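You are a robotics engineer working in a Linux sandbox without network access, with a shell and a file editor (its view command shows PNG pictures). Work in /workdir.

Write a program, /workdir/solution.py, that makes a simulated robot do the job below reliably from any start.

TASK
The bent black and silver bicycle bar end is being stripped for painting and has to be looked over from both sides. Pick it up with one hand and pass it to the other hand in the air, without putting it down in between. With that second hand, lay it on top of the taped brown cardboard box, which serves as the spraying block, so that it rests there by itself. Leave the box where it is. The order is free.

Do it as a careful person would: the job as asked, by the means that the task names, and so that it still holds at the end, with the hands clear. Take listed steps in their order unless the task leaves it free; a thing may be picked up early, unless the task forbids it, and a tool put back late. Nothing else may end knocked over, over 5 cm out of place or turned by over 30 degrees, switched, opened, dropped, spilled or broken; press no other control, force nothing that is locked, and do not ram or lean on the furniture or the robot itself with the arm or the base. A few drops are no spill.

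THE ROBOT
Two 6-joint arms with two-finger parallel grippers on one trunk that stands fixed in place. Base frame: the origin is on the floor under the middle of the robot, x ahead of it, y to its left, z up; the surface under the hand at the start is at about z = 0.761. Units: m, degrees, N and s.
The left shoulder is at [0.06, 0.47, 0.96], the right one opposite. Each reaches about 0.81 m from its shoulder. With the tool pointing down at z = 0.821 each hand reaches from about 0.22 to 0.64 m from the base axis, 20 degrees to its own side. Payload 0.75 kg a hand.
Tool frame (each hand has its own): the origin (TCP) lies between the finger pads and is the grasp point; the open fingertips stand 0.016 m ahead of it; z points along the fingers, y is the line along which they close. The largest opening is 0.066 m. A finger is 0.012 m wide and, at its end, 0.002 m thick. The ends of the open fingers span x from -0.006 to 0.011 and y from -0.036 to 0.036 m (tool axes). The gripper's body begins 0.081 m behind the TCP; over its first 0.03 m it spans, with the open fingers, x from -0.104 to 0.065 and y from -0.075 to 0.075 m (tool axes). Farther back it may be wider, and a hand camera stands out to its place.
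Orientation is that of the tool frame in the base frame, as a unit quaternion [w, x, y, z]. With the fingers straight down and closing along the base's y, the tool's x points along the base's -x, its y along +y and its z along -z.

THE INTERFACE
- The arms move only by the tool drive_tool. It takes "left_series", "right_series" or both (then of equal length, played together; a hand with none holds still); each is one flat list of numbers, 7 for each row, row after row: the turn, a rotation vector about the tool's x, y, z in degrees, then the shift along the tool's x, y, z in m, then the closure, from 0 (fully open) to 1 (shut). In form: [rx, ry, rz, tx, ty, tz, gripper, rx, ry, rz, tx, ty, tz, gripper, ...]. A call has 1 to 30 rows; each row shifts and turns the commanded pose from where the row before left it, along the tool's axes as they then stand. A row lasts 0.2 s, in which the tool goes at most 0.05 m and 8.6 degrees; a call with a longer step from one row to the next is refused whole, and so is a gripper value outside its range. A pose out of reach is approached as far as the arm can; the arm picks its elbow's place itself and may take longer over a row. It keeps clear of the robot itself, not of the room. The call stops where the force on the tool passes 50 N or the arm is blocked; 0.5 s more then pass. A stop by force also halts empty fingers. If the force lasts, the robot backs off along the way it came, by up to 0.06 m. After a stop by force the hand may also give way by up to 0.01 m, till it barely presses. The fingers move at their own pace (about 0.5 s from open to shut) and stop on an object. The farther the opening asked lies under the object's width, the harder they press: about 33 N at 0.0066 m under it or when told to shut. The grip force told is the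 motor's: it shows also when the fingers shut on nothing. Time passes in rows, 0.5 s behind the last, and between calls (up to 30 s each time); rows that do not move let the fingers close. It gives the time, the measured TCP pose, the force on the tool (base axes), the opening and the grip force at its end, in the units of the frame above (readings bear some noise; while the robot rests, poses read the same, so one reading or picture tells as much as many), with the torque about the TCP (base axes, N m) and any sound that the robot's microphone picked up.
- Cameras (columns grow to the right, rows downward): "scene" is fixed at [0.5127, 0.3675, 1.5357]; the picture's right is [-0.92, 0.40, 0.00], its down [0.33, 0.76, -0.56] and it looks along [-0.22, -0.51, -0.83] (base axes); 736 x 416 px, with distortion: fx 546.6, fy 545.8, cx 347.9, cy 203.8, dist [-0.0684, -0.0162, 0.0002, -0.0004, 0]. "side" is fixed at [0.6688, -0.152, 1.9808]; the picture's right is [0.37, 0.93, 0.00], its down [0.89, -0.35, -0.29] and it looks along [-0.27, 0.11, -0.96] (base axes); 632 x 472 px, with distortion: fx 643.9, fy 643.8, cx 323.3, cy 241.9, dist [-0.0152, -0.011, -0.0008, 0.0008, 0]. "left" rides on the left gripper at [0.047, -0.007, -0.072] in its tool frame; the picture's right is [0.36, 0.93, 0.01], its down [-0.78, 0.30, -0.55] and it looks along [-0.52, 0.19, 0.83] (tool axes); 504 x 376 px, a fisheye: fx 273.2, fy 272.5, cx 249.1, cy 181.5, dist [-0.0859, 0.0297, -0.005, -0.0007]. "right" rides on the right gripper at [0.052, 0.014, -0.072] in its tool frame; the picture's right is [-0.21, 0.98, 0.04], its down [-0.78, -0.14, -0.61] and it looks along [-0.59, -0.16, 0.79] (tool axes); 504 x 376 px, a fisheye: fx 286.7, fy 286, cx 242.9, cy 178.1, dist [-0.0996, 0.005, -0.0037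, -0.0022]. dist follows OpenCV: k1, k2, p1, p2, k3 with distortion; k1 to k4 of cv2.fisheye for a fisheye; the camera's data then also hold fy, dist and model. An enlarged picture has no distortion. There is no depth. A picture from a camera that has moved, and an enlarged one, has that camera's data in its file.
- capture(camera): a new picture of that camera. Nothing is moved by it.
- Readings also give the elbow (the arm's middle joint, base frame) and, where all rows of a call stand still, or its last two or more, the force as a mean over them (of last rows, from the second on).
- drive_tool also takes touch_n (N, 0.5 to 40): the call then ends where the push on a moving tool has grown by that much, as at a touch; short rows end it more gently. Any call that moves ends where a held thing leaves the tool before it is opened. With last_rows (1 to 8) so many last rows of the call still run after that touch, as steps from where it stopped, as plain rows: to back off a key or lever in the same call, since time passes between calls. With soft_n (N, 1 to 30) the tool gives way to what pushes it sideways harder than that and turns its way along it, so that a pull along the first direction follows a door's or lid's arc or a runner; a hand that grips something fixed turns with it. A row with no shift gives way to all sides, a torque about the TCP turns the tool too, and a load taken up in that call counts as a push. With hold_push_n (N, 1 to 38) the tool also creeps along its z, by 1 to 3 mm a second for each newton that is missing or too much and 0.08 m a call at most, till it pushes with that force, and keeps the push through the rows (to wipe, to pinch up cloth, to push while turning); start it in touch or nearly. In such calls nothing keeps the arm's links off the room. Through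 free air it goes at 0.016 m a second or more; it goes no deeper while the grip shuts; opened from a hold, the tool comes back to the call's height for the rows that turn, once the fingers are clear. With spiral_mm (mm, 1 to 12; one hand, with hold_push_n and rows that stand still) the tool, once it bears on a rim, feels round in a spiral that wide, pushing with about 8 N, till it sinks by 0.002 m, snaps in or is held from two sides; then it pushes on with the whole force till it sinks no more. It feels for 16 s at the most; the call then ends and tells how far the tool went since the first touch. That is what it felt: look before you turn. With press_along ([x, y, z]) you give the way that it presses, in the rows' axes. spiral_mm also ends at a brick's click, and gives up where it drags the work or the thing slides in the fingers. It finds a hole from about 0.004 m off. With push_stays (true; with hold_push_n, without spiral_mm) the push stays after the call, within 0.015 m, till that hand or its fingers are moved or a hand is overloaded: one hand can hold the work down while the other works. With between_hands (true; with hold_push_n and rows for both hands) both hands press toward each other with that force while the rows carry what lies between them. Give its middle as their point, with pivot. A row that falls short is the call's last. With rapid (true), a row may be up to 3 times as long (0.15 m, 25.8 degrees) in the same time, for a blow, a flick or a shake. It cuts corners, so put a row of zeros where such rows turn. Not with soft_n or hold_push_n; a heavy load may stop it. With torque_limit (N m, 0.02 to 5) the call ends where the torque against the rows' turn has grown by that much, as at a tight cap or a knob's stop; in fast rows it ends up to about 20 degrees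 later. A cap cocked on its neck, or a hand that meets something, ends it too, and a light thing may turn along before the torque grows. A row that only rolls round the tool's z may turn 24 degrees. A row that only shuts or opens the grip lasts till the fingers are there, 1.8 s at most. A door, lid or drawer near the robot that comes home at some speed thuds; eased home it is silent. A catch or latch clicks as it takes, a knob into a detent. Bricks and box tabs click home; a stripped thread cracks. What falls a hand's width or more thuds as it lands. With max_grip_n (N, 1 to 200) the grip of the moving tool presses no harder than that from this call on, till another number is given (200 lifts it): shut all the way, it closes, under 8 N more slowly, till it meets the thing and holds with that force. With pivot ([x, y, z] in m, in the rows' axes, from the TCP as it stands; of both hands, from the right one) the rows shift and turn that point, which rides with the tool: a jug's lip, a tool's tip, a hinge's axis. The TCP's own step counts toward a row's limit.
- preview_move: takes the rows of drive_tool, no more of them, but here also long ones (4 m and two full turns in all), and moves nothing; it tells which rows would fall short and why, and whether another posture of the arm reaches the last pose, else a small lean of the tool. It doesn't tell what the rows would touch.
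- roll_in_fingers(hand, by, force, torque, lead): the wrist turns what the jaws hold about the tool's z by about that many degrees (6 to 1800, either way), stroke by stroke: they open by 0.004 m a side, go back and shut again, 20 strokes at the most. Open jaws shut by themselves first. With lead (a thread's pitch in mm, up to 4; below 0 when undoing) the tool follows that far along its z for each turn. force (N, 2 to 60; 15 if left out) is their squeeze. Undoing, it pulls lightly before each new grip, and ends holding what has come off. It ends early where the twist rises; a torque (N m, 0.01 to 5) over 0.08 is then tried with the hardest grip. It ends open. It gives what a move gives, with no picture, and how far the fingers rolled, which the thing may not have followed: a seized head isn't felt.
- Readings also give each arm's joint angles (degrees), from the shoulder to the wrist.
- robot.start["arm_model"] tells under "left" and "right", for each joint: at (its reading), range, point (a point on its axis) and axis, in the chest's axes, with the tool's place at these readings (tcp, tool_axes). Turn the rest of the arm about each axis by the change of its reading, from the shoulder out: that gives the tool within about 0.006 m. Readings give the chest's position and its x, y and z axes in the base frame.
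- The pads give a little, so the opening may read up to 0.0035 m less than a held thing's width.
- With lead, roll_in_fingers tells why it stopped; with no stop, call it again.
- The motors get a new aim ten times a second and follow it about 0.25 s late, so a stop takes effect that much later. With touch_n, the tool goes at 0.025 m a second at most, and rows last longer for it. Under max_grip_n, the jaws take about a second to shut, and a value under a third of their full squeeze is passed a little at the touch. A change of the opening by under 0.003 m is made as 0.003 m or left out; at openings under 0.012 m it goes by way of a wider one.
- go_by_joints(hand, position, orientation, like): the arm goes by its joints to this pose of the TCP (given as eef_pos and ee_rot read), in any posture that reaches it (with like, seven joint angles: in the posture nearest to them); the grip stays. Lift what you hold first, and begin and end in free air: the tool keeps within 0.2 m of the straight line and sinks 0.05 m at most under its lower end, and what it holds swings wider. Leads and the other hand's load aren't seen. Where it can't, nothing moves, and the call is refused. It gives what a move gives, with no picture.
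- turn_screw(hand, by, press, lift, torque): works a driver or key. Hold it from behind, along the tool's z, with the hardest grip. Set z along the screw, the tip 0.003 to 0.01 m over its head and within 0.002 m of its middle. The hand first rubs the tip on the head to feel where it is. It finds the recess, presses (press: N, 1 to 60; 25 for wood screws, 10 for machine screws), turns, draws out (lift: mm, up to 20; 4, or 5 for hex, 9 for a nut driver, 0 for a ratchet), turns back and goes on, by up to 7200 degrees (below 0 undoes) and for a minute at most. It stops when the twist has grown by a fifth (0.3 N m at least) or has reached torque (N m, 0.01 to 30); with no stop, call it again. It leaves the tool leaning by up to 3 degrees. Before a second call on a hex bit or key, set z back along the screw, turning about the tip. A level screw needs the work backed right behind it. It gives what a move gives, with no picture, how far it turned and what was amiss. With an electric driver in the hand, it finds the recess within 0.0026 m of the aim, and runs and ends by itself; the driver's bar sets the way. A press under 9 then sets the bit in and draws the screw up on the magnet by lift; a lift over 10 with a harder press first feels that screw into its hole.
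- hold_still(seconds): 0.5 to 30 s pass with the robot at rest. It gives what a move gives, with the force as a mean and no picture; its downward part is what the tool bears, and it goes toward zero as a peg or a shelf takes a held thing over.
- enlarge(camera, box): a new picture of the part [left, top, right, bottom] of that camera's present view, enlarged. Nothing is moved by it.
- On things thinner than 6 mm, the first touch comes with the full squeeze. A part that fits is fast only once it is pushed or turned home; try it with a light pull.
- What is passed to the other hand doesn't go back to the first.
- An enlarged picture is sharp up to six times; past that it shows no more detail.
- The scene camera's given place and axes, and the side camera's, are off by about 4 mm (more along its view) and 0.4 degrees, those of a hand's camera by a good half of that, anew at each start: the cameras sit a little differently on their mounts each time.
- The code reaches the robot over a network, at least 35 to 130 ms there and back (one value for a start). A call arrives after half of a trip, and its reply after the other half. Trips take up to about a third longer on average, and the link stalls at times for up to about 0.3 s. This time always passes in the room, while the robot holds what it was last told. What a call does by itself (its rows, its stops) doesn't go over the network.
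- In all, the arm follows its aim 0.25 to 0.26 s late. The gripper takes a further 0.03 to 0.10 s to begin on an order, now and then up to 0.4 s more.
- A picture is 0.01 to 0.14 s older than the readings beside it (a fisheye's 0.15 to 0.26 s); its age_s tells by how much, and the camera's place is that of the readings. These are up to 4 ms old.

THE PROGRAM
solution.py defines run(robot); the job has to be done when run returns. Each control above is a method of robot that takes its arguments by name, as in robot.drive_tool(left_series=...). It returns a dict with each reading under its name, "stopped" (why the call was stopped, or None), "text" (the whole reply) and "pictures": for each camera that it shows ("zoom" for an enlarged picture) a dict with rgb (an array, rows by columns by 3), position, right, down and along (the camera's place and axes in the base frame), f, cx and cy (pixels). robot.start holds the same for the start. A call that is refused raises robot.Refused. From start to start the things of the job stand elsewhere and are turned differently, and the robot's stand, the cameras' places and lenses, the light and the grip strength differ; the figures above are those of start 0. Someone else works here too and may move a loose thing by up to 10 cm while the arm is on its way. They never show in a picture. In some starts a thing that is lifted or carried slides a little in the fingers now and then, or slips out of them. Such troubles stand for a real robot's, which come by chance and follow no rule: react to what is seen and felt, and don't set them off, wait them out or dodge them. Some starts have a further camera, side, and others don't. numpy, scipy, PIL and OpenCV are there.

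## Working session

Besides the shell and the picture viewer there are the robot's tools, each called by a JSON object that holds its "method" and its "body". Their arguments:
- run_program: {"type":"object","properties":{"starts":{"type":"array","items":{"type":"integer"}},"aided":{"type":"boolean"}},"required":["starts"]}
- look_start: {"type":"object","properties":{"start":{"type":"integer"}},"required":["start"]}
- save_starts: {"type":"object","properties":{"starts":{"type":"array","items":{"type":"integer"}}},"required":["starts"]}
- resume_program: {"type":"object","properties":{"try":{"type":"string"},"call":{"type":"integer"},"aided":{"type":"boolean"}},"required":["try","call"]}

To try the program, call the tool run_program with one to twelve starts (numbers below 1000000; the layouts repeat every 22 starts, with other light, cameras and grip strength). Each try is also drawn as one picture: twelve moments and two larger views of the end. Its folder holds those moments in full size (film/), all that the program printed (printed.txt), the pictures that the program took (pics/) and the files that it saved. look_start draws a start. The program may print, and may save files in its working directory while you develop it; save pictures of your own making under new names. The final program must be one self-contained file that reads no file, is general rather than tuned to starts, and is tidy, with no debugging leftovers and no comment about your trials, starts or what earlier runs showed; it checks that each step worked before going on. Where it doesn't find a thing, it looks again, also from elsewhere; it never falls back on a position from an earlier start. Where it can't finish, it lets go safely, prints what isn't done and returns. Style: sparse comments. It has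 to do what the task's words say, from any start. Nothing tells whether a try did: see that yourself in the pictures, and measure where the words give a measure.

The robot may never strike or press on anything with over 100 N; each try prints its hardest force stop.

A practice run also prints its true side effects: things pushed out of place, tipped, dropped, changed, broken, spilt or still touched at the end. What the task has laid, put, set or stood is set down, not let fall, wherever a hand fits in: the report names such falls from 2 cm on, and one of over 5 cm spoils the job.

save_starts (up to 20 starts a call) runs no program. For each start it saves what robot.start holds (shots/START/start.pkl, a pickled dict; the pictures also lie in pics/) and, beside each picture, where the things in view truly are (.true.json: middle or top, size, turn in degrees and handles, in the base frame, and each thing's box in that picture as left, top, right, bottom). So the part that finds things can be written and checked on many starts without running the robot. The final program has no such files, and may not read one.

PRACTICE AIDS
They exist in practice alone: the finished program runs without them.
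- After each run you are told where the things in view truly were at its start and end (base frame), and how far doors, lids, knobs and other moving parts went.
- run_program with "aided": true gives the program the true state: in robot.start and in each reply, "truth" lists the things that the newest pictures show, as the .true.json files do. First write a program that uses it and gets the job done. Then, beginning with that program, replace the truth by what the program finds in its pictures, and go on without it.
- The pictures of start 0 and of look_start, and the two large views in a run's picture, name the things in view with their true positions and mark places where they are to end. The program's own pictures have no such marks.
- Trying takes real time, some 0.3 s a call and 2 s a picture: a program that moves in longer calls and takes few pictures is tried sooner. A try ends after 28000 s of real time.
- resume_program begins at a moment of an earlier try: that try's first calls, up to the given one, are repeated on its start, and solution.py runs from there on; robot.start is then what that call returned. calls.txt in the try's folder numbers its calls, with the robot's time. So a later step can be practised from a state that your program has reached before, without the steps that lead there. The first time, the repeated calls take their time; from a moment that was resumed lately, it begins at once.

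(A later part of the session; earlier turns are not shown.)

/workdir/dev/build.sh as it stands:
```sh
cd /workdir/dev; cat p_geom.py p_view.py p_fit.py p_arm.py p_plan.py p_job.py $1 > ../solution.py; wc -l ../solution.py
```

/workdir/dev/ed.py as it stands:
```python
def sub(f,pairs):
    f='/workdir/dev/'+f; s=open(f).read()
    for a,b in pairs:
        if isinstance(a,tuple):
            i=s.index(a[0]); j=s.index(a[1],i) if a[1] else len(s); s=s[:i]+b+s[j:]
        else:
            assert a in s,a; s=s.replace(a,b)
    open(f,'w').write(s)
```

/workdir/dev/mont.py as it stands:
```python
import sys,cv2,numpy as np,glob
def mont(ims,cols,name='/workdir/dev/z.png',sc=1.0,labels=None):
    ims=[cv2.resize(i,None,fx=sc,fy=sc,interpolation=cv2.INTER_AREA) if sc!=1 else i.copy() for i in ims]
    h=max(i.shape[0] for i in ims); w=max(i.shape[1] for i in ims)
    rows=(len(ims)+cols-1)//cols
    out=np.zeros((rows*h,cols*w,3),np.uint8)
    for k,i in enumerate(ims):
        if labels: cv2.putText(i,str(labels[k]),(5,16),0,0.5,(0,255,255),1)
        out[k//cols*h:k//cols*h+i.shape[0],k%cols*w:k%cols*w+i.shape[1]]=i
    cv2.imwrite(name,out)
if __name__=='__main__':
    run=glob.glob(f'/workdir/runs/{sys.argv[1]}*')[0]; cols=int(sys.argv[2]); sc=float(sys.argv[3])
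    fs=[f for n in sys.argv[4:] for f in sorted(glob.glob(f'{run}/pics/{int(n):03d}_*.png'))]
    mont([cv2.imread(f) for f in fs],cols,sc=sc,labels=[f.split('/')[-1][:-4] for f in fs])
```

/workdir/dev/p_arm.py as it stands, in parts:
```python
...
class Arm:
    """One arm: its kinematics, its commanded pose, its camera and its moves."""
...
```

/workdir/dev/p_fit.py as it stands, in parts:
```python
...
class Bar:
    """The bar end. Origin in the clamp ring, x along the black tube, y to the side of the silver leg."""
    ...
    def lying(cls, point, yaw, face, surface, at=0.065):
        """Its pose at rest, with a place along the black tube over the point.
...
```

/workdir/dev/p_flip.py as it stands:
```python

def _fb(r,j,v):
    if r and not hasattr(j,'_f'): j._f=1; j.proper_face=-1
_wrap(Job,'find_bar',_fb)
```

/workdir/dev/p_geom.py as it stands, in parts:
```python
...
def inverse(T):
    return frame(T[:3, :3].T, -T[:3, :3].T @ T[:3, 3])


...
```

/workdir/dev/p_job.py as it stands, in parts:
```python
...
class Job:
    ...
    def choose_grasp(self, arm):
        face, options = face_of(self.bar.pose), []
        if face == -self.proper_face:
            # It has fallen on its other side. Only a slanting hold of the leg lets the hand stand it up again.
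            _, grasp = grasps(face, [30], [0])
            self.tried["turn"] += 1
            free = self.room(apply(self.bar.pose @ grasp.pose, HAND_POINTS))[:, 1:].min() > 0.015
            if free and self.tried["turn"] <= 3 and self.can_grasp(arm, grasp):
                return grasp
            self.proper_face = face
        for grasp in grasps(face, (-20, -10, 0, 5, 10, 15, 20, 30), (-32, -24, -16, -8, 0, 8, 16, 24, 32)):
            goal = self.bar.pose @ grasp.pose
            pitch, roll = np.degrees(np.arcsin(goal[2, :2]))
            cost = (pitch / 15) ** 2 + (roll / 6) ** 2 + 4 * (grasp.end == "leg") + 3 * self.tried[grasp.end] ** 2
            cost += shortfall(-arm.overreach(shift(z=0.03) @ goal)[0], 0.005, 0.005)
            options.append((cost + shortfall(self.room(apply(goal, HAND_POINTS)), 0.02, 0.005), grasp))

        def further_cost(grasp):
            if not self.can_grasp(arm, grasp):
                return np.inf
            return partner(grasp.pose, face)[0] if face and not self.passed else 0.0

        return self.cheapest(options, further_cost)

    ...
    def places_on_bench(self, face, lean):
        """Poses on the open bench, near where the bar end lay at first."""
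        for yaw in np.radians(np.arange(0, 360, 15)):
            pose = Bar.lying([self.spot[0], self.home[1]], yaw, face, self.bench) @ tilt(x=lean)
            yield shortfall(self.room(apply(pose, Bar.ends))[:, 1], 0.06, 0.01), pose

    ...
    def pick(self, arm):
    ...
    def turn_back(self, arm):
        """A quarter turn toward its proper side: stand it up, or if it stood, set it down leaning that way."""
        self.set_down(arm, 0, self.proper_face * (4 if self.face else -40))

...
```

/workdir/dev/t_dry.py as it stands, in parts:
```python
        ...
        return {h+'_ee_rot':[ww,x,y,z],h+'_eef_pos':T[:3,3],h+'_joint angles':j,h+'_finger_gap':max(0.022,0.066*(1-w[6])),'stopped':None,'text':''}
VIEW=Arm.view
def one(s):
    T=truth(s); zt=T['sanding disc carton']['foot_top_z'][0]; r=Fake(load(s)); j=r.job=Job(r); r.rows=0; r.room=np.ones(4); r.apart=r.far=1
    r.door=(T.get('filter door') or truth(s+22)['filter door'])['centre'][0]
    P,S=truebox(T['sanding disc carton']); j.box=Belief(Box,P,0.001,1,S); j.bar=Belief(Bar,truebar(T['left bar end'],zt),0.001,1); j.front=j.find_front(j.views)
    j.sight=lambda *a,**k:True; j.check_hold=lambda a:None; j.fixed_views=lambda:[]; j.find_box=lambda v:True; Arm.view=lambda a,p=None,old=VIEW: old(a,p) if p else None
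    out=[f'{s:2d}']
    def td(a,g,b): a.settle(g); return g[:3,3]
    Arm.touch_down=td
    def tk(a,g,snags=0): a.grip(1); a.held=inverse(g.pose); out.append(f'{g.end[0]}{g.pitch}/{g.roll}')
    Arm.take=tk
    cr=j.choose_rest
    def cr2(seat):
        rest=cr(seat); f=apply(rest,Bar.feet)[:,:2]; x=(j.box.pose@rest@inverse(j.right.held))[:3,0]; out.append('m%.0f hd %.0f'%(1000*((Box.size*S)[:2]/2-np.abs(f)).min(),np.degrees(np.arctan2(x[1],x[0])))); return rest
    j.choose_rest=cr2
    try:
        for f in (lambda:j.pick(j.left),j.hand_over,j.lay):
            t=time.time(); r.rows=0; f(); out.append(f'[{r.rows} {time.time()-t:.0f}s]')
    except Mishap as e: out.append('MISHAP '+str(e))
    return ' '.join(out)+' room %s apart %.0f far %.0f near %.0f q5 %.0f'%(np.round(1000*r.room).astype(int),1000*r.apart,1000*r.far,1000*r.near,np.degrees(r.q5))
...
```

```bash
cd /workdir && cat dev/p_geom.py dev/p_view.py dev/p_arm.py
```

```text
from collections import Counter, namedtuple
from contextlib import suppress
from copy import copy
from functools import cached_property

import cv2
import numpy as np
from scipy.spatial.transform import Rotation

UP = np.array([0.0, 0.0, 1.0])
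BENCH_Z = 0.761
WORK_AREA = (0.45, -0.03), (0.3, 0.58)
PLATFORM_X, PLATFORM_Z = 0.18, 0.833
CLUTTER = 0.035
CREDIBLE, SURE = 0.95, 1.2


# ---------------------------------------------------------------- geometry

def unit(v):
    v = np.asarray(v, float)
    return v / (np.linalg.norm(v, axis=-1, keepdims=True) + 1e-12)


def rot(v):
    return Rotation.from_rotvec(v).as_matrix()


def rotvec(R):
    return Rotation.from_matrix(R).as_rotvec()


def frame(R, p):
    T = np.eye(4)
    T[:3, :3], T[:3, 3] = R, p
    return T


def shift(x=0.0, y=0.0, z=0.0):
    return frame(np.eye(3), [x, y, z])


def tilt(x=0.0, y=0.0, z=0.0):
    return frame(rot(np.radians([x, y, z])), np.zeros(3))


def axes(x, z):
    z = unit(z)
    x = unit(x - z * np.dot(x, z))
    return np.column_stack([x, np.cross(z, x), z])


def heading(angle):
    return np.array([np.cos(angle), np.sin(angle), 0.0])


def apply(T, points):
    return np.asarray(points, float) @ T[:3, :3].T + T[:3, 3]


def inverse(T):
    return frame(T[:3, :3].T, -T[:3, :3].T @ T[:3, 3])


def nudge(twist, about):
    """The rigid motion that turns by twist[3:] about a point and shifts by twist[:3]."""
    R = rot(twist[3:6])
    return frame(R, about - R @ about + twist[:3])


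def wrap(angle):
    return (angle + np.pi) % (2 * np.pi) - np.pi


# ----------------------------------------------------------------- pictures

# Sections of a finger: tool z, least and greatest tool x, least and greatest distance from the pad's plane.
FINGER = np.array([[0.019, -0.007, 0.007, -0.001, 0.003], [0.0, -0.012, 0.012, 0.0, 0.01],
                   [-0.02, -0.018, 0.017, 0.002, 0.018], [-0.038, -0.022, 0.030, 0.004, 0.029],
                   [-0.05, -0.024, 0.033, 0.006, 0.033], [-0.075, -0.026, 0.033, 0.009, 0.05]])


def sample(image, pixels, outside=0.0):
    """Bilinear values at an array of pixels of any shape."""
    flat = pixels.reshape(-1, 2).astype(np.float32)
    padded = np.concatenate([flat, np.zeros((-len(flat) % 512, 2), np.float32)]).reshape(-1, 512, 2)
    values = cv2.remap(image, padded, None, cv2.INTER_LINEAR, borderValue=(outside,) * 4)
    return values.reshape(-1, *image.shape[2:])[:len(flat)].reshape(pixels.shape[:-1] + image.shape[2:])


def camera_pose(picture):
    return frame(axes(np.array(picture["right"]), picture["along"]), picture["position"])


class View:
    """A picture with its camera; for a hand camera also the tool pose, and the fingers masked out."""

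    def __init__(self, name, picture, mount=None, gap=None, error=np.zeros(6)):
        self.name, self.picture = name, picture
        self.camera = camera_pose(picture)
        self.tool = None if mount is None else self.camera @ inverse(mount)
        self.pivot = (self.camera if mount is None else self.tool)[:3, 3]
        self.error = error
        self.doubt = np.diag(np.repeat([0.005, np.radians(0.45)] if mount is None else [0.004, np.radians(3.5)], 3) ** 2)
        self.rgb = np.asarray(picture["rgb"], np.float32)
        self.log = cv2.GaussianBlur(np.log(self.rgb + 20.0), (0, 0), 0.8)
        self.height, self.width = self.rgb.shape[:2]
        free = np.zeros((self.height, self.width), np.uint8)
        free[3:-3, 3:-3] = 1
        if mount is not None:
            self.mask_hand(free, gap)
        self.free = free.astype(np.float32)

    def mask_hand(self, free, gap):
        steps = np.linspace(0, 1, 6)
        for side in (-1, 1):
            grid = [[[[low + (high - low) * u, side * (gap / 2 + inner + (outer - inner) * v), z] for v in steps]
                     for u in steps] for z, low, high, inner, outer in FINGER]
            pixels = np.round(self.project(apply(self.tool, grid))).astype(np.int32)
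            for i, j, k in np.ndindex(len(FINGER) - 1, 5, 5):
                cv2.fillConvexPoly(free, cv2.convexHull(pixels[i:i + 2, j:j + 2, k:k + 2].reshape(-1, 2)), 0)
        rows, cols = np.indices(free.shape)
        radius = np.hypot(cols - self.picture["cx"], rows - self.picture["cy"]).astype(int)
        lit = np.bincount(radius.ravel(), (self.rgb.max(2) > 14).ravel()) / np.maximum(np.bincount(radius.ravel()), 1)
        free[radius > np.flatnonzero(np.r_[True, lit > 0.15]).max() - 7] = 0

    def hide(self, centres, radius):
        radii = self.picture["f"] * radius / np.linalg.norm(centres - self.camera[:3, 3], axis=1)
        for (col, row), size in zip(self.project(centres), radii):
            cv2.circle(self.free, (int(col), int(row)), int(size), 0, -1)

    def project(self, points):
        p = self.picture
        local = (points - self.camera[:3, 3]) @ self.camera[:3, :3]
        xy, z = local[..., :2], local[..., 2]
        r = np.linalg.norm(xy, axis=-1) + 1e-9
        if p.get("model") == "fisheye":
            angle = np.arctan2(r, z)
            square = np.minimum(angle, 1.3) ** 2
            xy = xy * (angle / r * np.polyval([*p["dist"][::-1], 1], square))[..., None]
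        else:
            xy = xy / np.maximum(z, 1e-3)[..., None]
            if p.get("dist") is not None:
                k1, k2, p1, p2, k3 = p["dist"]
                x, y = np.moveaxis(np.clip(xy, -2, 2), -1, 0)
                square = np.minimum(x * x + y * y, 1.3)
                xy = xy * np.polyval([k3, k2, k1, 1], square)[..., None] + np.stack(
                    [2 * p1 * x * y + p2 * (square + 2 * x * x), p1 * (square + 2 * y * y) + 2 * p2 * x * y], -1)
        return np.clip(xy * [p["f"], p.get("fy", p["f"])] + [p["cx"], p["cy"]], -5000, 5000)

    def sees(self, points):
        return sample(self.free, self.project(points)) > 0.99

    def colours(self, points):
        return sample(self.log, self.project(points))[self.sees(points)]

    @cached_property
    def bench_colour(self):
        """The commonest light tint in the work area."""
        plan = Plan(self, np.r_[WORK_AREA[0], BENCH_Z], (0.15, 0.5), 0.006)
        colours = plan.log[plan.free] if plan.free.sum() > 100 else self.log.reshape(-1, 3)
        colours = colours[colours[:, 2] >= np.percentile(colours[:, 2], 65)]
        return np.median(colours, axis=0)



# --------------------------------------------------------------------- arms

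class Mishap(Exception):
    """A step didn't work, and may be tried again."""


class Arm:
    """One arm: its kinematics, its commanded pose, its camera and its moves."""

    def __init__(self, job, name):
        self.job, self.name = job, name
        self.side = 1 if name == "left" else -1
        model = job.state["arm_model"][name]
        self.used = [i for i, a in enumerate(model["axis"]) if np.linalg.norm(a) > 0.5]
        self.at = np.radians(model["at"])[self.used]
        self.range = np.radians(model["range"])[self.used]
        self.range[4, 0] = np.radians(6)  # the wrist doesn't pass through its straight posture
        self.points = np.array(model["point"])[self.used] + job.state["chest position"]
        self.axes = unit(np.array(model["axis"])[self.used])
        self.tool = frame(axes(np.array(model["tool_axes"][0]), model["tool_axes"][2]),
                          np.add(model["tcp"], job.state["chest position"]))
        self.mount = inverse(self.pose) @ camera_pose(job.state["pictures"][name])
        self.aim = self.pose
        self.closure = 0.0
        self.error = np.zeros(6)  # shift and turn from the hand's true pose to its reading
        self.held = None  # the bar end's pose in the tool frame

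    @property
    def pose(self):
        w, x, y, z = self.job.state[self.name + "_ee_rot"]
        return frame(Rotation.from_quat([x, y, z, w]).as_matrix(), self.job.state[self.name + "_eef_pos"])

    @property
    def true_pose(self):
        return nudge(-self.error, self.pose[:3, 3]) @ self.pose

    @property
    def joints(self):
        return np.radians(self.job.state[self.name + "_joint angles"])[self.used]

    @property
    def gap(self):
        return self.job.state[self.name + "_finger_gap"]

    @property
    def holds(self):
        return self.held is not None and self.gap > Bar.tube

    def as_read(self, pose):
        return nudge(self.error, pose[:3, 3]) @ pose

    def view(self, picture=None):
        if picture is None:
            self.job.call("hold_still", seconds=0.5)
            picture = self.job.call("capture", camera=self.name)["pictures"][self.name]
        return View(self.name, picture, self.mount, self.gap, self.error)

    def solve(self, goal, q):
        """Joint angles near q that reach the goal, whatever their limits; None if there are none."""
        for _ in range(25):
            T, pivots, directions = np.eye(4), [], []
            for p, a, R in zip(self.points, self.axes, rot(self.axes * (q - self.at)[:, None])):
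                pivots.append(apply(T, p))
                directions.append(T[:3, :3] @ a)
                T = T @ frame(R, p - R @ p)
            T = T @ self.tool
            error = np.r_[goal[:3, 3] - T[:3, 3], rotvec(goal[:3, :3] @ T[:3, :3].T)]
            if np.abs(error).max() < 3e-4:
                return q
            J = np.hstack([np.cross(directions, T[:3, 3] - np.array(pivots)), directions]).T
            step = np.linalg.solve(J.T @ J + 1e-5 * np.eye(6), J.T @ error)
            q = q + step * min(1.0, 0.3 / np.abs(step).max())
        return None

    def leeway(self, q):
        return min((q - self.range[:, 0]).min(), (self.range[:, 1] - q).min())

    def route(self, stops, stride=0.025, pivot=(0, 0, 0)):
        """Poses that take a point of the tool on straight lines through the stops, turning about the vertical
        whichever way the wrist allows, and the last joint angles; None for both if the arm can't follow."""
        route, q, offset = [self.aim], self.joints, shift(*pivot)
        for stop in stops:
            start, goal = route[-1] @ offset, stop @ offset
            change, way = goal[:3, :3] @ start[:3, :3].T, goal[:3, 3] - start[:3, 3]
            short = np.arctan2(change[1, 0] - change[0, 1], change[0, 0] + change[1, 1])
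            lean = rotvec(rot(-short * UP) @ change)
            for yaw in (short, short - np.copysign(2 * np.pi, short)):
                n = int(max(np.linalg.norm(way) / stride, np.degrees(np.hypot(np.linalg.norm(lean), yaw)) / 7)) + 1
                poses, joints = [], q
                for t in np.arange(1, n + 1) / n:
                    R = rot(t * yaw * UP) @ rot(t * lean) @ start[:3, :3]
                    poses.append(frame(R, start[:3, 3] + t * way) @ inverse(offset))
                    joints = self.solve(poses[-1], joints)
                    if joints is None or self.leeway(joints) < min(self.leeway(self.joints), 0):
                        break
                else:
                    route, q = route + poses, joints
                    break
            else:
                return None, None
        return route, q

    def overreach(self, goal):
        """By how much the wrist would lie beyond an easy reach, and the way from it to the shoulder."""
        back = self.points[1] - apply(goal @ inverse(self.tool), self.points[4])
        span = np.linalg.norm(self.points[[1, 4]] - self.points[2], axis=1).sum()
        return np.linalg.norm(back) - (span - 0.02), unit(back * [1, 1, 0])

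    def within_reach(self, goal):
        excess, back = self.overreach(goal)
        return self.within_roll(shift(*(max(excess, 0) * back)) @ goal)

    def within_roll(self, goal):
        """The goal, turned a little if it lies in the gap between the wrist's two roll limits."""
        q = self.solve(goal, self.joints)
        if q is None:
            return goal
        limit = self.range[5, 1] - np.radians(5)
        roll = q[5] if abs(q[5]) < limit + np.radians(16) and abs(q[5] - self.joints[5]) < 0.5 else wrap(q[5])
        excess = (roll - np.clip(roll, -limit, limit)) * np.sign(self.axes[5] @ self.tool[:3, 2])
        return goal @ tilt(z=-np.degrees(excess))

    def drive(self, rows):
        series = [float(v) for row in rows for v in (*row, self.closure)]
        return self.job.call("drive_tool", **{self.name + "_series": series})

    def follow(self, route):
        for i in range(0, len(route) - 1, 30):
            part = route[i:i + 31]
            steps = [inverse(a) @ b for a, b in zip(part, part[1:])]
            self.aim = part[-1]
            reply = self.drive([(*np.degrees(rotvec(s[:3, :3])), *s[:3, 3]) for s in steps])
            if reply["stopped"] or "out of reach" in reply["text"]:
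                self.aim = self.pose
                raise Mishap(f"the {self.name} hand stopped: {reply['stopped'] or 'out of reach'}")

    def move(self, *stops, stride=0.025):
        route, _ = self.route(stops, stride)
        if route is None:
            raise Mishap(f"the {self.name} hand can't reach {np.round(stops[-1][:3, 3], 3)}")
        self.follow(route)

    def step(self, goal):
        """Move slowly by what the reading lacks to the goal, which takes up the sag and lag of the joints."""
        now = self.pose
        lag = np.clip(rotvec(self.aim[:3, :3] @ now[:3, :3].T), -0.05, 0.05)
        self.move(frame(rot(lag) @ goal[:3, :3], self.aim[:3, 3] + goal[:3, 3] - now[:3, 3]), stride=0.007)

    def settle(self, goal, tolerance=0.003):
        for _ in range(4):
            if (np.abs(goal[:3, 3] - self.pose[:3, 3]) < tolerance).all():
                break
            self.step(goal)

    def touch_down(self, goal, beyond):
        """Sink till the hand bears on something, or is that far beyond the goal. Gives the place of the touch."""
        self.settle(shift(z=0.024) @ goal, (0.004, 0.004, 0.008))
        places = [self.pose[:3, 3]] * 2
        while places[-1][2] > goal[2, 3] - beyond and len(places) < 32:
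            self.move(shift(z=-0.003) @ self.aim)
            places.append(self.pose[:3, 3])
            before, last = -np.diff(np.array(places)[-3:, 2])
            push = self.job.state[self.name + "_contact_force"][2]
            near = places[-1][2] < goal[2, 3] + 0.012
            if last < 0.0013 and (near and push > 8 or before < 0.0013 and push > 11 or push > 16):
                self.move(shift(z=0.009) @ self.aim)
                return np.r_[places[-2][:2], places[-1][2]]
        return None

    def lift_off(self, touch, height):
        """Ease off till the fingertips are just free, so that they drag nothing as they move."""
        for _ in range(12):
            lack = touch + height * UP - self.pose[:3, 3]
            if lack[2] < 0.0007:
                break
            self.move(shift(*np.clip(lack[:2], -0.002, 0.002), min(lack[2] + 0.001, 0.004)) @ self.aim)

    def grip(self, closure):
        self.closure = closure
        self.drive([np.zeros(6)] * 3)

    def take(self, grasp, snags=0):
        """Shut the fingers; if one catches on the edge of the surface, do so again a little higher."""
        opening, start = self.closure, self.pose[:3, 3]
        self.grip(1.0)
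        for snag in range(snags):
            if self.gap > 2 * Bar.tube + 0.0025:
                self.grip(opening)
                self.lift_off(start, 0.0035 + 0.0025 * snag)
                self.grip(1.0)
        if abs(self.gap - 2 * Bar.tube) > 0.006:
            raise Mishap(f"the {self.name} hand didn't get hold of the bar end")
        self.held = inverse(grasp.pose)

    def let_go(self, closure=0.2):
        self.held = None
        if self.closure > 0.5:
            self.grip(closure)
```

```bash
cd /workdir && cat dev/p_fit.py; cat dev/ev.py
```

```text
# ------------------------------------------------------------------- shapes

Guess = namedtuple("Guess", "pose reach turn")


def dot(a, b):
    return np.sum(a * b, axis=-1, keepdims=True)


def tube_sides(centres, tangents, radius, eye):
    """Points and outward normals where the lines of sight graze a tube."""
    to_eye = eye - centres
    to_eye = to_eye - tangents * dot(to_eye, tangents)
    lean = np.minimum(radius / np.linalg.norm(to_eye, axis=1, keepdims=True), 0.99)
    across = np.cross(tangents, unit(to_eye)) * np.sqrt(1 - lean ** 2)
    normals = np.vstack([lean * unit(to_eye) + across, lean * unit(to_eye) - across])
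    along = np.broadcast_to(tangents, centres.shape)
    return np.vstack([centres, centres]) + radius * normals, np.vstack([along, along]), normals


def rim(centre, axis, radius, eye, count):
    """The part of a cylinder's end rim that lies on its outline."""
    angles = np.arange(count)[:, None] * 2 * np.pi / count
    u = unit(np.cross(axis, [1.0, 0.0, 0.0]))
    radial = u * np.cos(angles) + np.cross(axis, u) * np.sin(angles)
    points = centre + radius * radial
    keep = (dot(eye - points, axis) * dot(eye - points, radial))[:, 0] < 0
    return points[keep], np.cross(axis, radial[keep]), unit(radial[keep] + axis)


class Bar:
    """The bar end. Origin in the clamp ring, x along the black tube, y to the side of the silver leg."""

    tube, ring, ring_half, lug, lug_half, lug_at = 0.0109, 0.0161, 0.0115, 0.0077, 0.009, -0.021
    corner, leg, bend, bend_radius = np.array([0.1113, 0.0, 0.0]), 0.076, np.radians(54.5), 0.043
    middle = np.array([0.065, 0.012, 0.0])
    feet = np.array([[0.0, 0.0, 0.0], corner, corner + 0.05 * heading(bend)])
    ends = np.array([[lug_at - lug, 0.0, 0.0], corner, corner + leg * heading(bend)])
    sizes = [np.full(3, s) for s in (0.95, 1.0, 1.05)]

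    @classmethod
    def spine(cls):
        lead = cls.bend_radius * np.tan(cls.bend / 2)
        start, arc = cls.corner[0] - lead, cls.bend_radius * cls.bend
        s = np.linspace(0.02, start + arc + cls.leg - lead - 0.003, 42)[:, None]
        angle = np.clip((s - start) / cls.bend_radius, 0, cls.bend)
        tangents = np.hstack([np.cos(angle), np.sin(angle), 0 * s])
        centres = np.hstack([start + cls.bend_radius * np.sin(angle), cls.bend_radius * (1 - np.cos(angle)), 0 * s])
        return centres + tangents * (s - start - angle * cls.bend_radius), tangents

    @classmethod
    def depth(cls, points):
        """How far the points lie inside the part."""
        x, y, z = np.moveaxis(points, -1, 0)
        u = (points - cls.corner) @ heading(cls.bend)
        v = (points - cls.corner) @ heading(cls.bend + np.pi / 2)
        return np.max([np.minimum(cls.tube - np.hypot(y, z), np.minimum(x, 0.095 - x)),
                       np.minimum(cls.tube - np.hypot(v, z), np.minimum(u - 0.02, cls.leg - u)),
                       np.minimum(cls.ring - np.hypot(x, z), cls.ring_half - np.abs(y)),
                       np.minimum(cls.lug - np.hypot(x - cls.lug_at, y), cls.lug_half - np.abs(z))], axis=0)

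    @classmethod
    def outline(cls, eye):
        """Outline points seen from the eye, their tangents and normals, and whether they are black."""
        y, out = np.array([0.0, 1.0, 0.0]), heading(cls.bend)
        lug, tip = np.array([cls.lug_at, 0, 0]), cls.corner + cls.leg * out
        parts = [tube_sides(*cls.spine(), cls.tube, eye),
                 tube_sides(np.linspace(-0.011, 0.011, 8)[:, None] * y, y, cls.ring, eye),
                 tube_sides(lug + np.array([[-0.004], [0.004]]) * UP, UP, cls.lug, eye),
                 rim(tip, out, cls.tube, eye, 20)]
        for side in (-1, 1):
            parts += [rim(side * cls.ring_half * y, side * y, cls.ring, eye, 24),
                      rim(lug + side * cls.lug_half * UP, side * UP, cls.lug, eye, 18)]
        points, tangents, normals = (np.vstack(p) for p in zip(*parts))
        rays = points + unit(eye - points) * np.linspace(-0.04, 0.04, 33)[:, None, None]
        keep = cls.depth(rays).max(0) < 0.0005
        black = (points[:, 0] < 0.088) | ((points - tip) @ out > -0.001)
        return points[keep], tangents[keep], normals[keep], black[keep]

    @classmethod
    def lying(cls, point, yaw, face, surface, at=0.065):
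        """Its pose at rest, with a place along the black tube over the point.
        The face is 1 or -1 for the side that is up, or 0 if it stands with the leg up."""
        if face:
            R, height = axes(heading(yaw), face * UP) @ rot(face * np.radians([2.2, 2.9, 0.0])), cls.ring
        else:
            R, height = axes(heading(yaw), heading(yaw - np.pi / 2)), cls.ring_half
        return frame(R, np.r_[point[:2], surface + height] - at * heading(yaw))

    @classmethod
    def likeness(cls, view, pose):
        """From 0 to 1: is the tube dark and grey, and are the leg and the surroundings lighter?"""
        def strips(start, run, offsets):
            across = unit(np.cross(run, apply(inverse(pose), view.camera[:3, 3]) - start))
            return view.colours(apply(pose, np.vstack([np.linspace(start, start + run, 12) + d * across for d in offsets])))

        black = strips(-0.01 * heading(0), 0.09 * heading(0), (-0.007, -0.003, 0.003, 0.007))
        beside = strips(-0.01 * heading(0), 0.09 * heading(0), (-0.035, -0.025, 0.025, 0.035))
        leg = strips(cls.corner + 0.02 * heading(cls.bend), 0.045 * heading(cls.bend), (-0.005, 0, 0.005))
        if len(black) and abs(np.median(black[:, 0] - black[:, 1])) > 0.5:
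            return 0.0
        dark, *light = (np.percentile(colours.mean(1), rank) if len(colours) > 8 else np.nan
                        for colours, rank in ((black, 35), (leg, 50), (beside, 60)))
        return float(np.prod(np.nan_to_num(np.clip((np.array(light) - dark) / [0.3, 0.4], 0, 1), nan=1.0)))

    @staticmethod
    def candidates(view, surface, count=3):
        """Guesses at the most striking dark strips of a picture."""
        plan = Plan(view, np.r_[WORK_AREA[0], surface + 0.013], WORK_AREA[1], 0.003)
        grey = np.minimum(plan.log.mean(2), np.percentile(plan.log.mean(2)[plan.free], 75))
        rows, cols = (np.indices((61, 61)) - 30) * plan.cell
        yaws, responses = np.radians(np.arange(0, 180, 7.5)), []
        for yaw in yaws:
            u, v = cols * np.cos(yaw) + rows * np.sin(yaw), rows * np.cos(yaw) - cols * np.sin(yaw)
            strip, left, right = (plan.mean(grey, (np.abs(u) < 0.058) & (np.abs(v - d) < 0.009)) for d in (0, -0.03, 0.03))
            responses.append(np.nan_to_num(np.minimum(left, right) - strip))
        for row, col in plan.peaks(np.max(responses, axis=0), count, 0.12):
            yaw = yaws[np.argmax([r[row, col] for r in responses])]
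            for turn in (0, np.pi):
                for face in (1, -1, 0):
                    yield Guess(Bar.lying(plan.points[row, col], yaw + turn, face, surface, 0.033), 0.04, 15)

    @staticmethod
    def around(point, surface, reach):
        """Guesses for any way of lying near a point."""
        return [Guess(Bar.lying(point, 0.0, face, surface), reach, 180) for face in (1, -1, 0)]


class Box:
    """The carton at its usual size. Origin in the middle of its top, x along the tape."""

    size = np.array([0.157, 0.108, 0.07])
    middle = np.zeros(3)
    sizes = [np.array([a, b, 1.0]) for a in (0.93, 0.965, 1.0, 1.035, 1.07) for b in (0.93, 0.975, 1.02, 1.065)]

    @classmethod
    def outline(cls, eye):
        centre, basis = -cls.size * UP / 2, np.eye(3)
        parts = []
        for along, a, b in ((0, 1, 2), (1, 0, 2), (2, 0, 1)):
            run = np.linspace(-0.46, 0.46, int(cls.size[along] / 0.006))[:, None] * cls.size[along] * basis[along]
            for first in (-basis[a], basis[a]):
                for second in (-basis[b], basis[b]):
                    middle = centre + (first + second) * cls.size / 2
                    if max(unit(eye - middle) @ first, unit(eye - middle) @ second) > 0.12:
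                        points = middle + run[::1 if second[2] > 0 else 2]
                        parts.append([points, *(np.tile(v, (len(points), 1)) for v in (basis[along], first + second))])
        points, tangents, normals = (np.vstack(p) for p in zip(*parts))
        return points, tangents, normals, np.zeros(len(points), bool)

    @staticmethod
    def brown(colours, bench):
        red, green, blue = np.moveaxis(colours - bench, -1, 0)
        return (red - blue > 0.17) & (green - blue > 0.06) & (red - green > 0.04) & (red - green < 0.6) & (red > -0.9)

    @classmethod
    def likeness(cls, view, pose):
        """From 0 to 1: is the top brown, and the bench round it not?"""
        grid = np.stack(np.meshgrid(np.linspace(-1, 1, 21), np.linspace(-1, 1, 21), [0.0]), -1).reshape(-1, 3)
        out = np.abs(grid).max(1)
        top = view.colours(apply(pose, grid[out < 0.45] * cls.size))
        around = view.colours(apply(pose, (grid[out > 0.85] - UP / 2) * cls.size))
        if len(top) < 8 or len(around) < 8:
            return 0.0
        inside, outside = (cls.brown(c, view.bench_colour).mean() for c in (top, around))
        return float(np.clip((inside - outside) / 0.55, 0, 1))

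    @staticmethod
    def candidates(view, surface, count=2):
        """Guesses at the largest brown patches of a picture."""
        plan = Plan(view, np.r_[WORK_AREA[0], surface + Box.size[2]], WORK_AREA[1], 0.004)
        brown = Box.brown(cv2.GaussianBlur(plan.log, (0, 0), 1.0), view.bench_colour).astype(np.float32)
        radius = np.hypot(*(np.indices((81, 81)) - 40)) * plan.cell
        response = plan.mean(brown, radius < 0.07) - 0.7 * np.nan_to_num(plan.mean(brown, np.abs(radius - 0.145) < 0.015))
        for row, col in plan.peaks(np.nan_to_num(response), count, 0.3):
            point = plan.points[row, col]
            slant = (point - view.camera[:3, 3]) / (view.camera[2, 3] - point[2]) * [1, 1, 0]
            yield Guess(frame(np.eye(3), point + slant * Box.size[2] / 2), 0.04, 90)


# ------------------------------------------------------------------ finding

class Plan:
    """A picture redrawn on a level plane, with columns along x and rows along y."""

    def __init__(self, view, centre, half, cell):
        nx, ny = (int(h / cell) for h in half)
        self.cell = cell
        self.points = centre + cell * np.stack(np.meshgrid(np.arange(-nx, nx + 1), np.arange(-ny, ny + 1), [0]), -1)[:, :, 0]
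        pixels = view.project(self.points)
        shrink = cell * view.picture["f"] / np.linalg.norm(centre - view.camera[:3, 3])
        self.log = sample(cv2.GaussianBlur(view.log, (0, 0), 0.1 + 0.35 * shrink), pixels)
        self.free = sample(view.free, pixels) > 0.99

    def mean(self, values, window):
        window = (window / window.sum()).astype(np.float32)
        share = cv2.filter2D(self.free.astype(np.float32), -1, window, borderType=cv2.BORDER_CONSTANT)
        total = cv2.filter2D((values * self.free).astype(np.float32), -1, window, borderType=cv2.BORDER_CONSTANT)
        return np.where(share > 0.55, total / np.maximum(share, 0.1), np.nan)

    def peaks(self, response, count, least):
        for _ in range(count):
            row, col = np.unravel_index(np.argmax(response), response.shape)
            if response[row, col] < least:
                return
            yield row, col
            response = np.where(np.linalg.norm(self.points - self.points[row, col], axis=2) < 0.06, 0, response)


def edge_strength(slope, black):
    """From 0 to 1, out of the outward slope of the log colours; black parts must get lighter outward."""
    light = slope.mean(-1)
    tint = 1.5 * np.linalg.norm(slope - light[..., None], axis=-1)
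    size = np.where(black, 0.5 * np.maximum(light, -0.3 * light), np.hypot(light, tint))
    return size ** 2 / (size ** 2 + 0.035 ** 2)


def matches(view, shape, pose, reach, turn, count):
    """Slide and turn the shape's outline over the picture; the best distinct poses, with their sizes."""
    eye, centre = view.camera[:3, 3], apply(pose, shape.middle)
    plan = Plan(view, centre, (reach + 0.16,) * 2, 0.002)
    inner = cv2.erode(plan.free.astype(np.uint8), np.ones((3, 3), np.uint8)) > 0
    dy, dx = np.gradient(plan.log, axis=(0, 1))
    maps = [[cv2.GaussianBlur(np.where(inner, edge_strength(0.6 * (dx * c + dy * s), black), 0.2).astype(np.float32), (0, 0), 0.9)
             for c, s, _ in map(heading, np.arange(16) * np.pi / 8)] for black in (False, True)]
    n, mid = int(reach / plan.cell), len(inner) // 2
    far = 0.04 * np.sum((np.indices((2 * n + 1,) * 2) / n - 1) ** 2, axis=0)

    def cast(points):
        return (eye + (points - eye) * (centre[2] - eye[2]) / (points[:, 2:] - eye[2]) - centre)[:, :2] / plan.cell

    found = []
    for yaw in np.radians(np.arange(-turn, turn + 1, 3)):
        turned = nudge(np.r_[0, 0, 0, 0, 0, yaw], centre) @ pose
        points, tangents, normals, black = shape.outline(apply(inverse(turned), eye))
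        outward = outward_directions(lambda p: cast(apply(turned, p)), points, tangents, normals)
        bins = np.round(np.arctan2(outward[:, 1], outward[:, 0]) * 8 / np.pi).astype(int) % 16
        for size in shape.sizes:
            sized = turned @ shift(*(shape.middle * (1 - size)))
            cells = np.clip(np.round(cast(apply(sized, points * size))), n - mid, mid - n).astype(int) + mid
            total = sum(maps[int(b)][k][y - n:y + n + 1, x - n:x + n + 1] for (x, y), k, b in zip(cells, bins, black))
            total = total / len(points) - far
            crests = (total == cv2.dilate(total, None)) & (total > 0.8 * total.max())
            found += [(total[row, col], shift((col - n) * plan.cell, (row - n) * plan.cell) @ sized, size)
                      for row, col in np.argwhere(crests)]
    kept = []
    for _, pose, size in sorted(found, key=lambda f: -f[0])[:200]:
        marks = apply(pose, np.diag([0.12, 0.05, 0.0]) * size)
        if len(kept) < count and all(np.abs(marks - other).max() > 0.005 for other in kept):
            kept.append(marks)
            yield pose, size


def outward_directions(project, points, tangents, normals):
    pixels = project(points)
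    across = unit((project(points + 0.001 * tangents) - pixels)[:, ::-1] * [1, -1])
    return across * np.where(dot(across, project(points + 0.001 * normals) - pixels) < 0, -1, 1)


def lever(arm):
    """How a point at this arm from the pivot moves with a shift and a small turn."""
    arm = np.asarray(arm)[..., None, :]
    turn = np.swapaxes(np.cross(np.eye(3), arm), -1, -2)
    return np.concatenate([np.broadcast_to(np.eye(3), turn.shape), turn], axis=-1)


Fit = namedtuple("Fit", "score share x pull information")


class Belief:
    """Where a shape is. The covariance is of its middle's shift, its turn and its stretch along its axes."""

    def __init__(self, shape, pose, metres, degrees, size=(1.0, 1.0, 1.0)):
        self.shape, self.pose, self.size = shape, pose, np.array(size)
        self.cov = np.diag(np.r_[np.broadcast_to(metres, 3), np.radians(np.broadcast_to(degrees, 3)), 0, 0, 0] ** 2)
        self.cov[6:, 6:] = 0.01 ** 2 if shape is Bar else 0.04 ** 2 * np.eye(3)
        self.scores, self.errors = {}, {}

    @property
    def score(self):
        """How well it fits from the two best places of a camera, from 0 to 2."""
        return sum(sorted(self.scores.values())[-2:])

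    @property
    def middle(self):
        return apply(self.pose, self.shape.middle)

    def loosen(self):
        """Allow for the thing having been moved on its surface."""
        self.cov = self.cov + np.diag([0.03, 0.03, 0, 0, 0, 0.25, 0, 0, 0]) ** 2
        self.scores = {}

    def moved(self, x):
        return nudge(x, self.middle) @ self.pose, self.size + x[6:]

    def measure(self, view, x, tolerance):
        """Offsets in pixels from the outline to the nearest clear edges, their weights and their Jacobian."""
        pose, size = self.moved(x)
        points, tangents, normals, black = self.shape.outline(apply(inverse(pose), view.camera[:3, 3]))
        points = points * size
        world = apply(pose, points)
        pixels = view.project(world)
        outward = outward_directions(lambda p: view.project(apply(pose, p)), points, tangents, normals)
        gain = np.hstack([dot(view.project(world + 1e-4 * e) - pixels, outward) / 1e-4 for e in np.eye(3)])
        scale = np.linalg.norm(gain, axis=1, keepdims=True)
        width = np.maximum(tolerance * scale, 1.2)
        span = int(min(3 * np.median(width), 40)) + 6
        offsets = np.arange(-span, span + 0.1, 0.5)
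        sideways = outward[:, ::-1] * [1, -1] * np.clip(0.001 * scale, 1, 3)
        lines = pixels[:, None] + offsets[:, None] * outward[:, None]
        profile = np.mean([sample(view.log, lines + k * sideways[:, None]) for k in (-1, -0.5, 0, 0.5, 1)], axis=0)
        slope = np.gradient(profile, 0.5, axis=1)
        steep = np.linalg.norm(slope, axis=2)
        crest = (steep >= np.roll(steep, 1, 1)) & (steep >= np.roll(steep, -1, 1))
        sharp = 1 - np.minimum(np.roll(steep, 7, 1), np.roll(steep, -7, 1)) / (steep + 1e-6)
        strength = edge_strength(slope * np.clip(sharp, 0, 1)[..., None], black[:, None])
        merit = strength * crest * (sample(view.free, lines) > 0.99) * np.exp(-0.5 * (offsets / width) ** 2)
        seen = view.sees(world)
        jacobian = np.hstack([np.einsum("ni,nij->nj", gain, lever(world - apply(pose, self.shape.middle))),
                              (gain @ pose[:3, :3]) * points])
        return offsets[merit.argmax(1)][seen], merit.max(1)[seen], width[seen, 0], jacobian[seen], seen.mean()

    def refine(self, view, x, mean, prior, tolerances=(0.003, 0.0025, 0.002, 0.002, 0.0015, 0.001, 0.001)):
        for tolerance in tolerances:
            offsets, merit, width, jacobian, share = self.measure(view, x, tolerance)
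            if share < 0.15:
                return Fit(-1.0, 0.0, x, None, None)
            weighted = jacobian.T * merit / width ** 2
            information = weighted @ jacobian
            pull = np.linalg.solve(np.eye(9) + information @ prior, weighted @ offsets + information @ (x - mean))
            x = mean + prior @ pull
        return Fit(merit.mean() - 0.002 * pull @ prior @ pull, share, x, pull, information)

    def update(self, view, reach=0.03, turn=12, least=0.4, tries=5, colour=1.0):
        """Fit the shape to a picture; if it is there, take that in, note the camera's error and give the score."""
        if view.sees(apply(self.pose, self.shape.outline(UP)[0])).mean() < 0.1:
            return 0.0
        link = np.zeros((9, 6))
        link[:3], link[3:6, 3:] = lever(self.middle - view.pivot), np.eye(3)
        mean, prior = link @ view.error, self.cov + link @ view.doubt @ link.T
        starts = [np.r_[apply(pose, self.shape.middle) - self.middle, rotvec(pose[:3, :3] @ self.pose[:3, :3].T), size - self.size]
                  for pose, size in matches(view, self.shape, self.moved(mean)[0], reach, turn, tries)]
        fit = max((self.refine(view, x, mean, prior) for x in starts + [mean]), key=lambda f: f.score)
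        if not fit.share:
            return 0.0
        # Glints and shadows make false edges, so shake the best fit to see whether a better one lies near.
        spread = np.linalg.solve(np.eye(9) + prior @ fit.information / 400, prior)
        for shake in np.random.default_rng(0).multivariate_normal(np.zeros(9), spread, tries, check_valid="ignore"):
            fit = max(fit, *(self.refine(view, fit.x + s, mean, prior) for s in (shake, -shake)), key=lambda f: f.score)
        score = fit.score * (1 - colour * (1 - self.shape.likeness(view, self.moved(fit.x)[0])))
        if score < least:
            return 0.0
        self.pose, self.size = self.moved(self.cov @ fit.pull)
        self.cov = self.cov - self.cov @ np.linalg.solve(np.eye(9) + fit.information @ prior, fit.information) @ self.cov
        self.errors[view.name] = view.error + view.doubt @ link.T @ fit.pull
        self.scores[tuple(np.round(view.pivot, 1))] = score * fit.share ** 0.5
        return score


def search(shape, views, guesses, lean=0.7):
    """The likeliest place of a shape that leans by about so many degrees, from guesses for each view; or None."""
    best = None
    for view in views[:4]:
        found = []
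        for guess in guesses(view):
            for pose, _ in matches(view, shape, *guess, 1 + guess.turn // 90):
                belief = Belief(shape, pose, (0.03, 0.03, 0.007 + 0.001 * lean), (lean, lean, 20))
                if belief.update(view, 0.008, 3, least=0.35, tries=1):
                    found.append(belief)
        for belief in sorted(found, key=lambda b: -b.score)[:3]:
            for other in views:
                if other is not view:
                    belief.update(other, 0.04, tries=2)
            if best is None or belief.score > best.score:
                best = belief
        if best and best.score > SURE:
            break
    return best if best and best.score > CREDIBLE else None


def fit_in_hand(view, held, size, play):
    """The score and the pose in the tool frame of a held bar end, allowing it so much play in the fingers."""
    spread = np.kron(np.eye(2), view.tool[:3, :3]) * play * np.r_[0.01, 0.0025, 0.007, np.radians([7, 10, 4])]
    view = copy(view)
    view.error, view.doubt = np.zeros(6), spread @ spread.T
    belief = Belief(Bar, view.tool @ held, 0, 0, size)
    score = belief.update(view, reach=0.02, turn=3, least=0.5, tries=3, colour=0.0)
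    return score, inverse(view.tool) @ nudge(belief.errors[view.name], view.pivot) @ belief.pose if score else held


def track(belief, views):
    """The belief renewed, if the thing is still about there; or None."""
    belief = copy(belief)
    belief.loosen()
    for view in views:
        belief.update(view)
    return belief if belief.score > CREDIBLE else None
from lib import *
import re
for d in sorted(glob.glob(f'/workdir/runs/{sys.argv[1]}_start*')):
    log=pickle.load(open(d+'/log.pkl','rb')); out=open(d+'/out.txt').read()
    T0={t['name']:t for t in log[0][2].get('truth') or []}; T=dict(T0); s=d.split('/')[-1]+' '+('side' if 'side' in log[0][2]['pictures'] else '----')
    for n,k,r in log:
        if r.get('pictures'): T.update({t['name']:t for t in r.get('truth') or []})
    if T0:
        c=T['sanding disc carton']; B,S=truebox(c); G=inverse(B)@truebar(T['left bar end'],c['foot_top_z'][1])
        m=lambda P:np.round(1000*((S*Box.size/2)[:2]-np.abs(apply(G,P)[...,:2])).min(-1))
        s+=f' feet {m(Bar.feet)} com {m(Bar.middle)} boxmoved {1000*np.linalg.norm(np.subtract(c["centre"],T0["sanding disc carton"]["centre"])):.0f}'
    F=max(np.linalg.norm(r[h+'_contact_force']) for n,k,r in log if 'time' in r for h in ('left','right'))
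    print(s,f'F {F:.0f}','took',' '.join(a.replace(' ','')+b for a,b in re.findall(r"took (\(.*?\)).*gap 0(\S+)",out)),'touch',re.findall(r'touch (\w).*?off \[.*?(\S+)\]',out).__repr__().replace("'",'').replace(' ',''),'fail',len(re.findall(r'(left|right) FAIL',out)),'sb',out.count('Setback'),[r['heard'] for n,k,r in log if r.get('heard')])
```

```bash
cd /workdir/dev && export OMP_NUM_THREADS=1 && python - <<'E'
from ed import sub
sub('p_job.py',[("HAND_POINTS))[:, 1:].min()","HAND_POINTS))[1:].min()"),("Bar.ends))[:, 1], 0.06","Bar.ends))[1], 0.06")])
sub('t_dry.py',[(("    cr=j.choose_rest","    try:"),'''    j.home=j.bar.middle; j.proper_face=-1 if FLIP else 1
    cr=j.choose_place
    def cr2(arm,held,pl):
        rest=cr(arm,held,pl); x=(rest@inverse(held))[:3]; out.append('hd %.0f zt %.0f'%(np.degrees(np.arctan2(x[1,0],x[0,0])),np.degrees(np.arccos(-x[2,2])))); return rest
    j.choose_place=cr2
    def settle_to(face):
        P=j.bar.pose; j.bar.pose=Bar.lying(j.bar.middle,np.arctan2(P[1,0],P[0,0]),face,j.bench)
    def flipseq():
        j.pick(j.left)
        if j.face!=j.proper_face:
            j.turn_back(j.left); settle_to(0); j.pick(j.left); j.turn_back(j.left); settle_to(-1); j.pick(j.left)
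'''),("for f in (lambda:j.pick(j.left),","for f in (flipseq,"),("VIEW=Arm.view","VIEW=Arm.view; FLIP=len(sys.argv)>1")])
E
sh build.sh; cat lib.py | head -20; time python t_dry.py flip
```

```text
1233 ../solution.py
import sys,pickle,glob,time; sys.path.insert(0,'/workdir/dev')
from tab import truth,load
from mont import mont
import os
for _p in ('geom','view','fit','arm','plan','job'):
    if os.path.exists(f'/workdir/dev/p_{_p}.py'): exec(compile(open(f'/workdir/dev/p_{_p}.py').read(),f'/workdir/dev/p_{_p}.py','exec'))
np.set_printoptions(precision=4,suppress=True,linewidth=200)
def toolpose(st,h):
    w,x,y,z=st[h+'_ee_rot']; return frame(Rotation.from_quat([x,y,z,w]).as_matrix(),st[h+'_eef_pos'])
def mkview(st,name,pic,s0=None):
    s0=s0 or st
    return View(name,pic,inverse(toolpose(s0,name))@camera_pose(s0['pictures'][name]),st[name+'_finger_gap']) if name in('left','right') else View(name,pic)
def startviews(s):
    st=load(s); return {c:mkview(st,c,p) for c,p in st['pictures'].items()}
def getlog(run): return pickle.load(open(f'/workdir/runs/{run.replace("_","_start")}/log.pkl','rb'))
def logview(log,i):
    st=[r for n,k,r in log[:i+1] if 'time' in r][-1]; n,k,r=log[i]
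    return mkview(st,k['camera'],list(r['pictures'].values())[0],log[0][2])
def bgr(v,g=0.7): return (255*(v.rgb[...,::-1]/255)**g).astype('u1').copy()
def truebar(t,zt):
 0 r5/0 [53 1s] l30/-12 [63 0s] hd 107 zt 33 [38 0s] room [ 46  30 129 135] apart 25 far 191 near -280 q5 31
 1 l30/0 hd 92 zt 62 r0/0 hd -165 zt 40 r5/0 [286 5s] l35/9 [87 1s] hd -52 zt 37 [73 1s] room [ 4 32 16 27] apart 27 far 18 near -330 q5 7
 2 r5/0 [61 0s] l30/-12 [66 0s] hd 118 zt 33 [36 1s] room [46 36  7 54] apart 24 far 19 near -240 q5 24
 3 r5/0 [49 0s] l30/-12 [67 0s] hd 117 zt 33 [40 0s] room [ 47  33  51 140] apart 24 far 98 near -263 q5 43
 4 r5/0 [55 0s] l30/-12 [63 0s] hd 132 zt 33 [37 0s] room [ 46  31  37 105] apart 25 far 92 near -188 q5 37
 5 l30/0 hd 107 zt 62 r0/0 hd -165 zt 40 r5/0 [290 6s] l35/9 [87 0s] hd 37 zt 37 [37 0s] room [ 4 29 20 29] apart 27 far 138 near -306 q5 9
 6 l30/0 hd 122 zt 62 r0/0 hd -165 zt 40 r5/0 [272 5s] l35/9 [88 0s] hd 51 zt 37 [41 0s] room [  4  29 -23  23] apart 27 far 111 near -239 q5 31
 7 l30/0 hd 77 zt 62 MISHAP the left hand finds no way to [0.33  0.3   1.007] room [ 14 339 126  29] apart 168 far 86 near -238 q5 9
 8 r5/0 [72 1s] l30/-12 [94 0s] hd 101 zt 33 [37 0s] room [46 30 -5 65] apart 24 far 15 near -223 q5 17
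 9 r5/0 [49 1s] l30/-12 [73 0s] hd 103 zt 33 [39 0s] room [ 45  29  35 142] apart 25 far 73 near -241 q5 33
10 r5/0 [46 0s] l30/-12 [65 0s] hd 101 zt 33 [37 1s] room [46 38 60 58] apart 24 far 157 near -277 q5 16
11 l0/0 [60 0s] r35/0 [65 0s] hd -43 zt 32 [77 1s] room [41 30 63 58] apart 28 far 42 near -313 q5 53
12 r10/0 [69 0s] l25/-12 [105 0s] hd 37 zt 29 [72 1s] room [44 33 23 94] apart 27 far 42 near -301 q5 34
13 r5/0 [54 0s] l30/-12 [64 0s] hd 109 zt 33 [34 0s] room [ 46  33  65 120] apart 25 far 86 near -218 q5 35
14 l0/0 [61 0s] r35/0 [76 0s] hd 21 zt 32 [41 1s] room [42 31 39 59] apart 28 far 113 near -225 q5 15
15 l30/0 hd 122 zt 62 r0/0 hd -165 zt 40 r5/0 [301 3s] l35/9 [87 0s] hd -91 zt 37 [69 1s] room [  4  33 -39  -9] apart 27 far 32 near -340 q5 22
16 r5/0 [72 0s] l30/-12 [90 0s] hd 101 zt 33 [38 0s] room [ 46  29  25 145] apart 24 far 56 near -248 q5 26
17 l30/0 hd 92 zt 62 r0/0 hd -165 zt 40 r5/0 [275 4s] l35/9 [87 0s] hd 88 zt 37 [33 0s] room [ 4 32 53 30] apart 27 far 147 near -324 q5 13
18 l30/0 hd 92 zt 62 r0/0 hd -165 zt 40 r5/0 [287 4s] l35/9 [87 0s] hd -57 zt 37 [75 0s] room [ 4 32 65 30] apart 27 far 21 near -361 q5 6
19 r5/0 [45 0s] l30/-12 [77 0s] hd 103 zt 33 [40 0s] room [ 46  33  11 131] apart 25 far 10 near -245 q5 41
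20 r5/0 [51 0s] l30/-12 [72 0s] hd 153 zt 33 [38 0s] room [ 46  33  15 145] apart 24 far 111 near -234 q5 44
21 r5/0 [49 0s] l30/-12 [71 0s] hd 124 zt 33 [37 0s] room [ 46  31  81 128] apart 24 far 180 near -299 q5 42
real	0m26.232s
user	0m38.420s
sys	0m0.398s
```

```bash
cd /workdir && sh dev/build.sh "p_log.py p_flip.py"
```

```text
1311 ../solution.py
```

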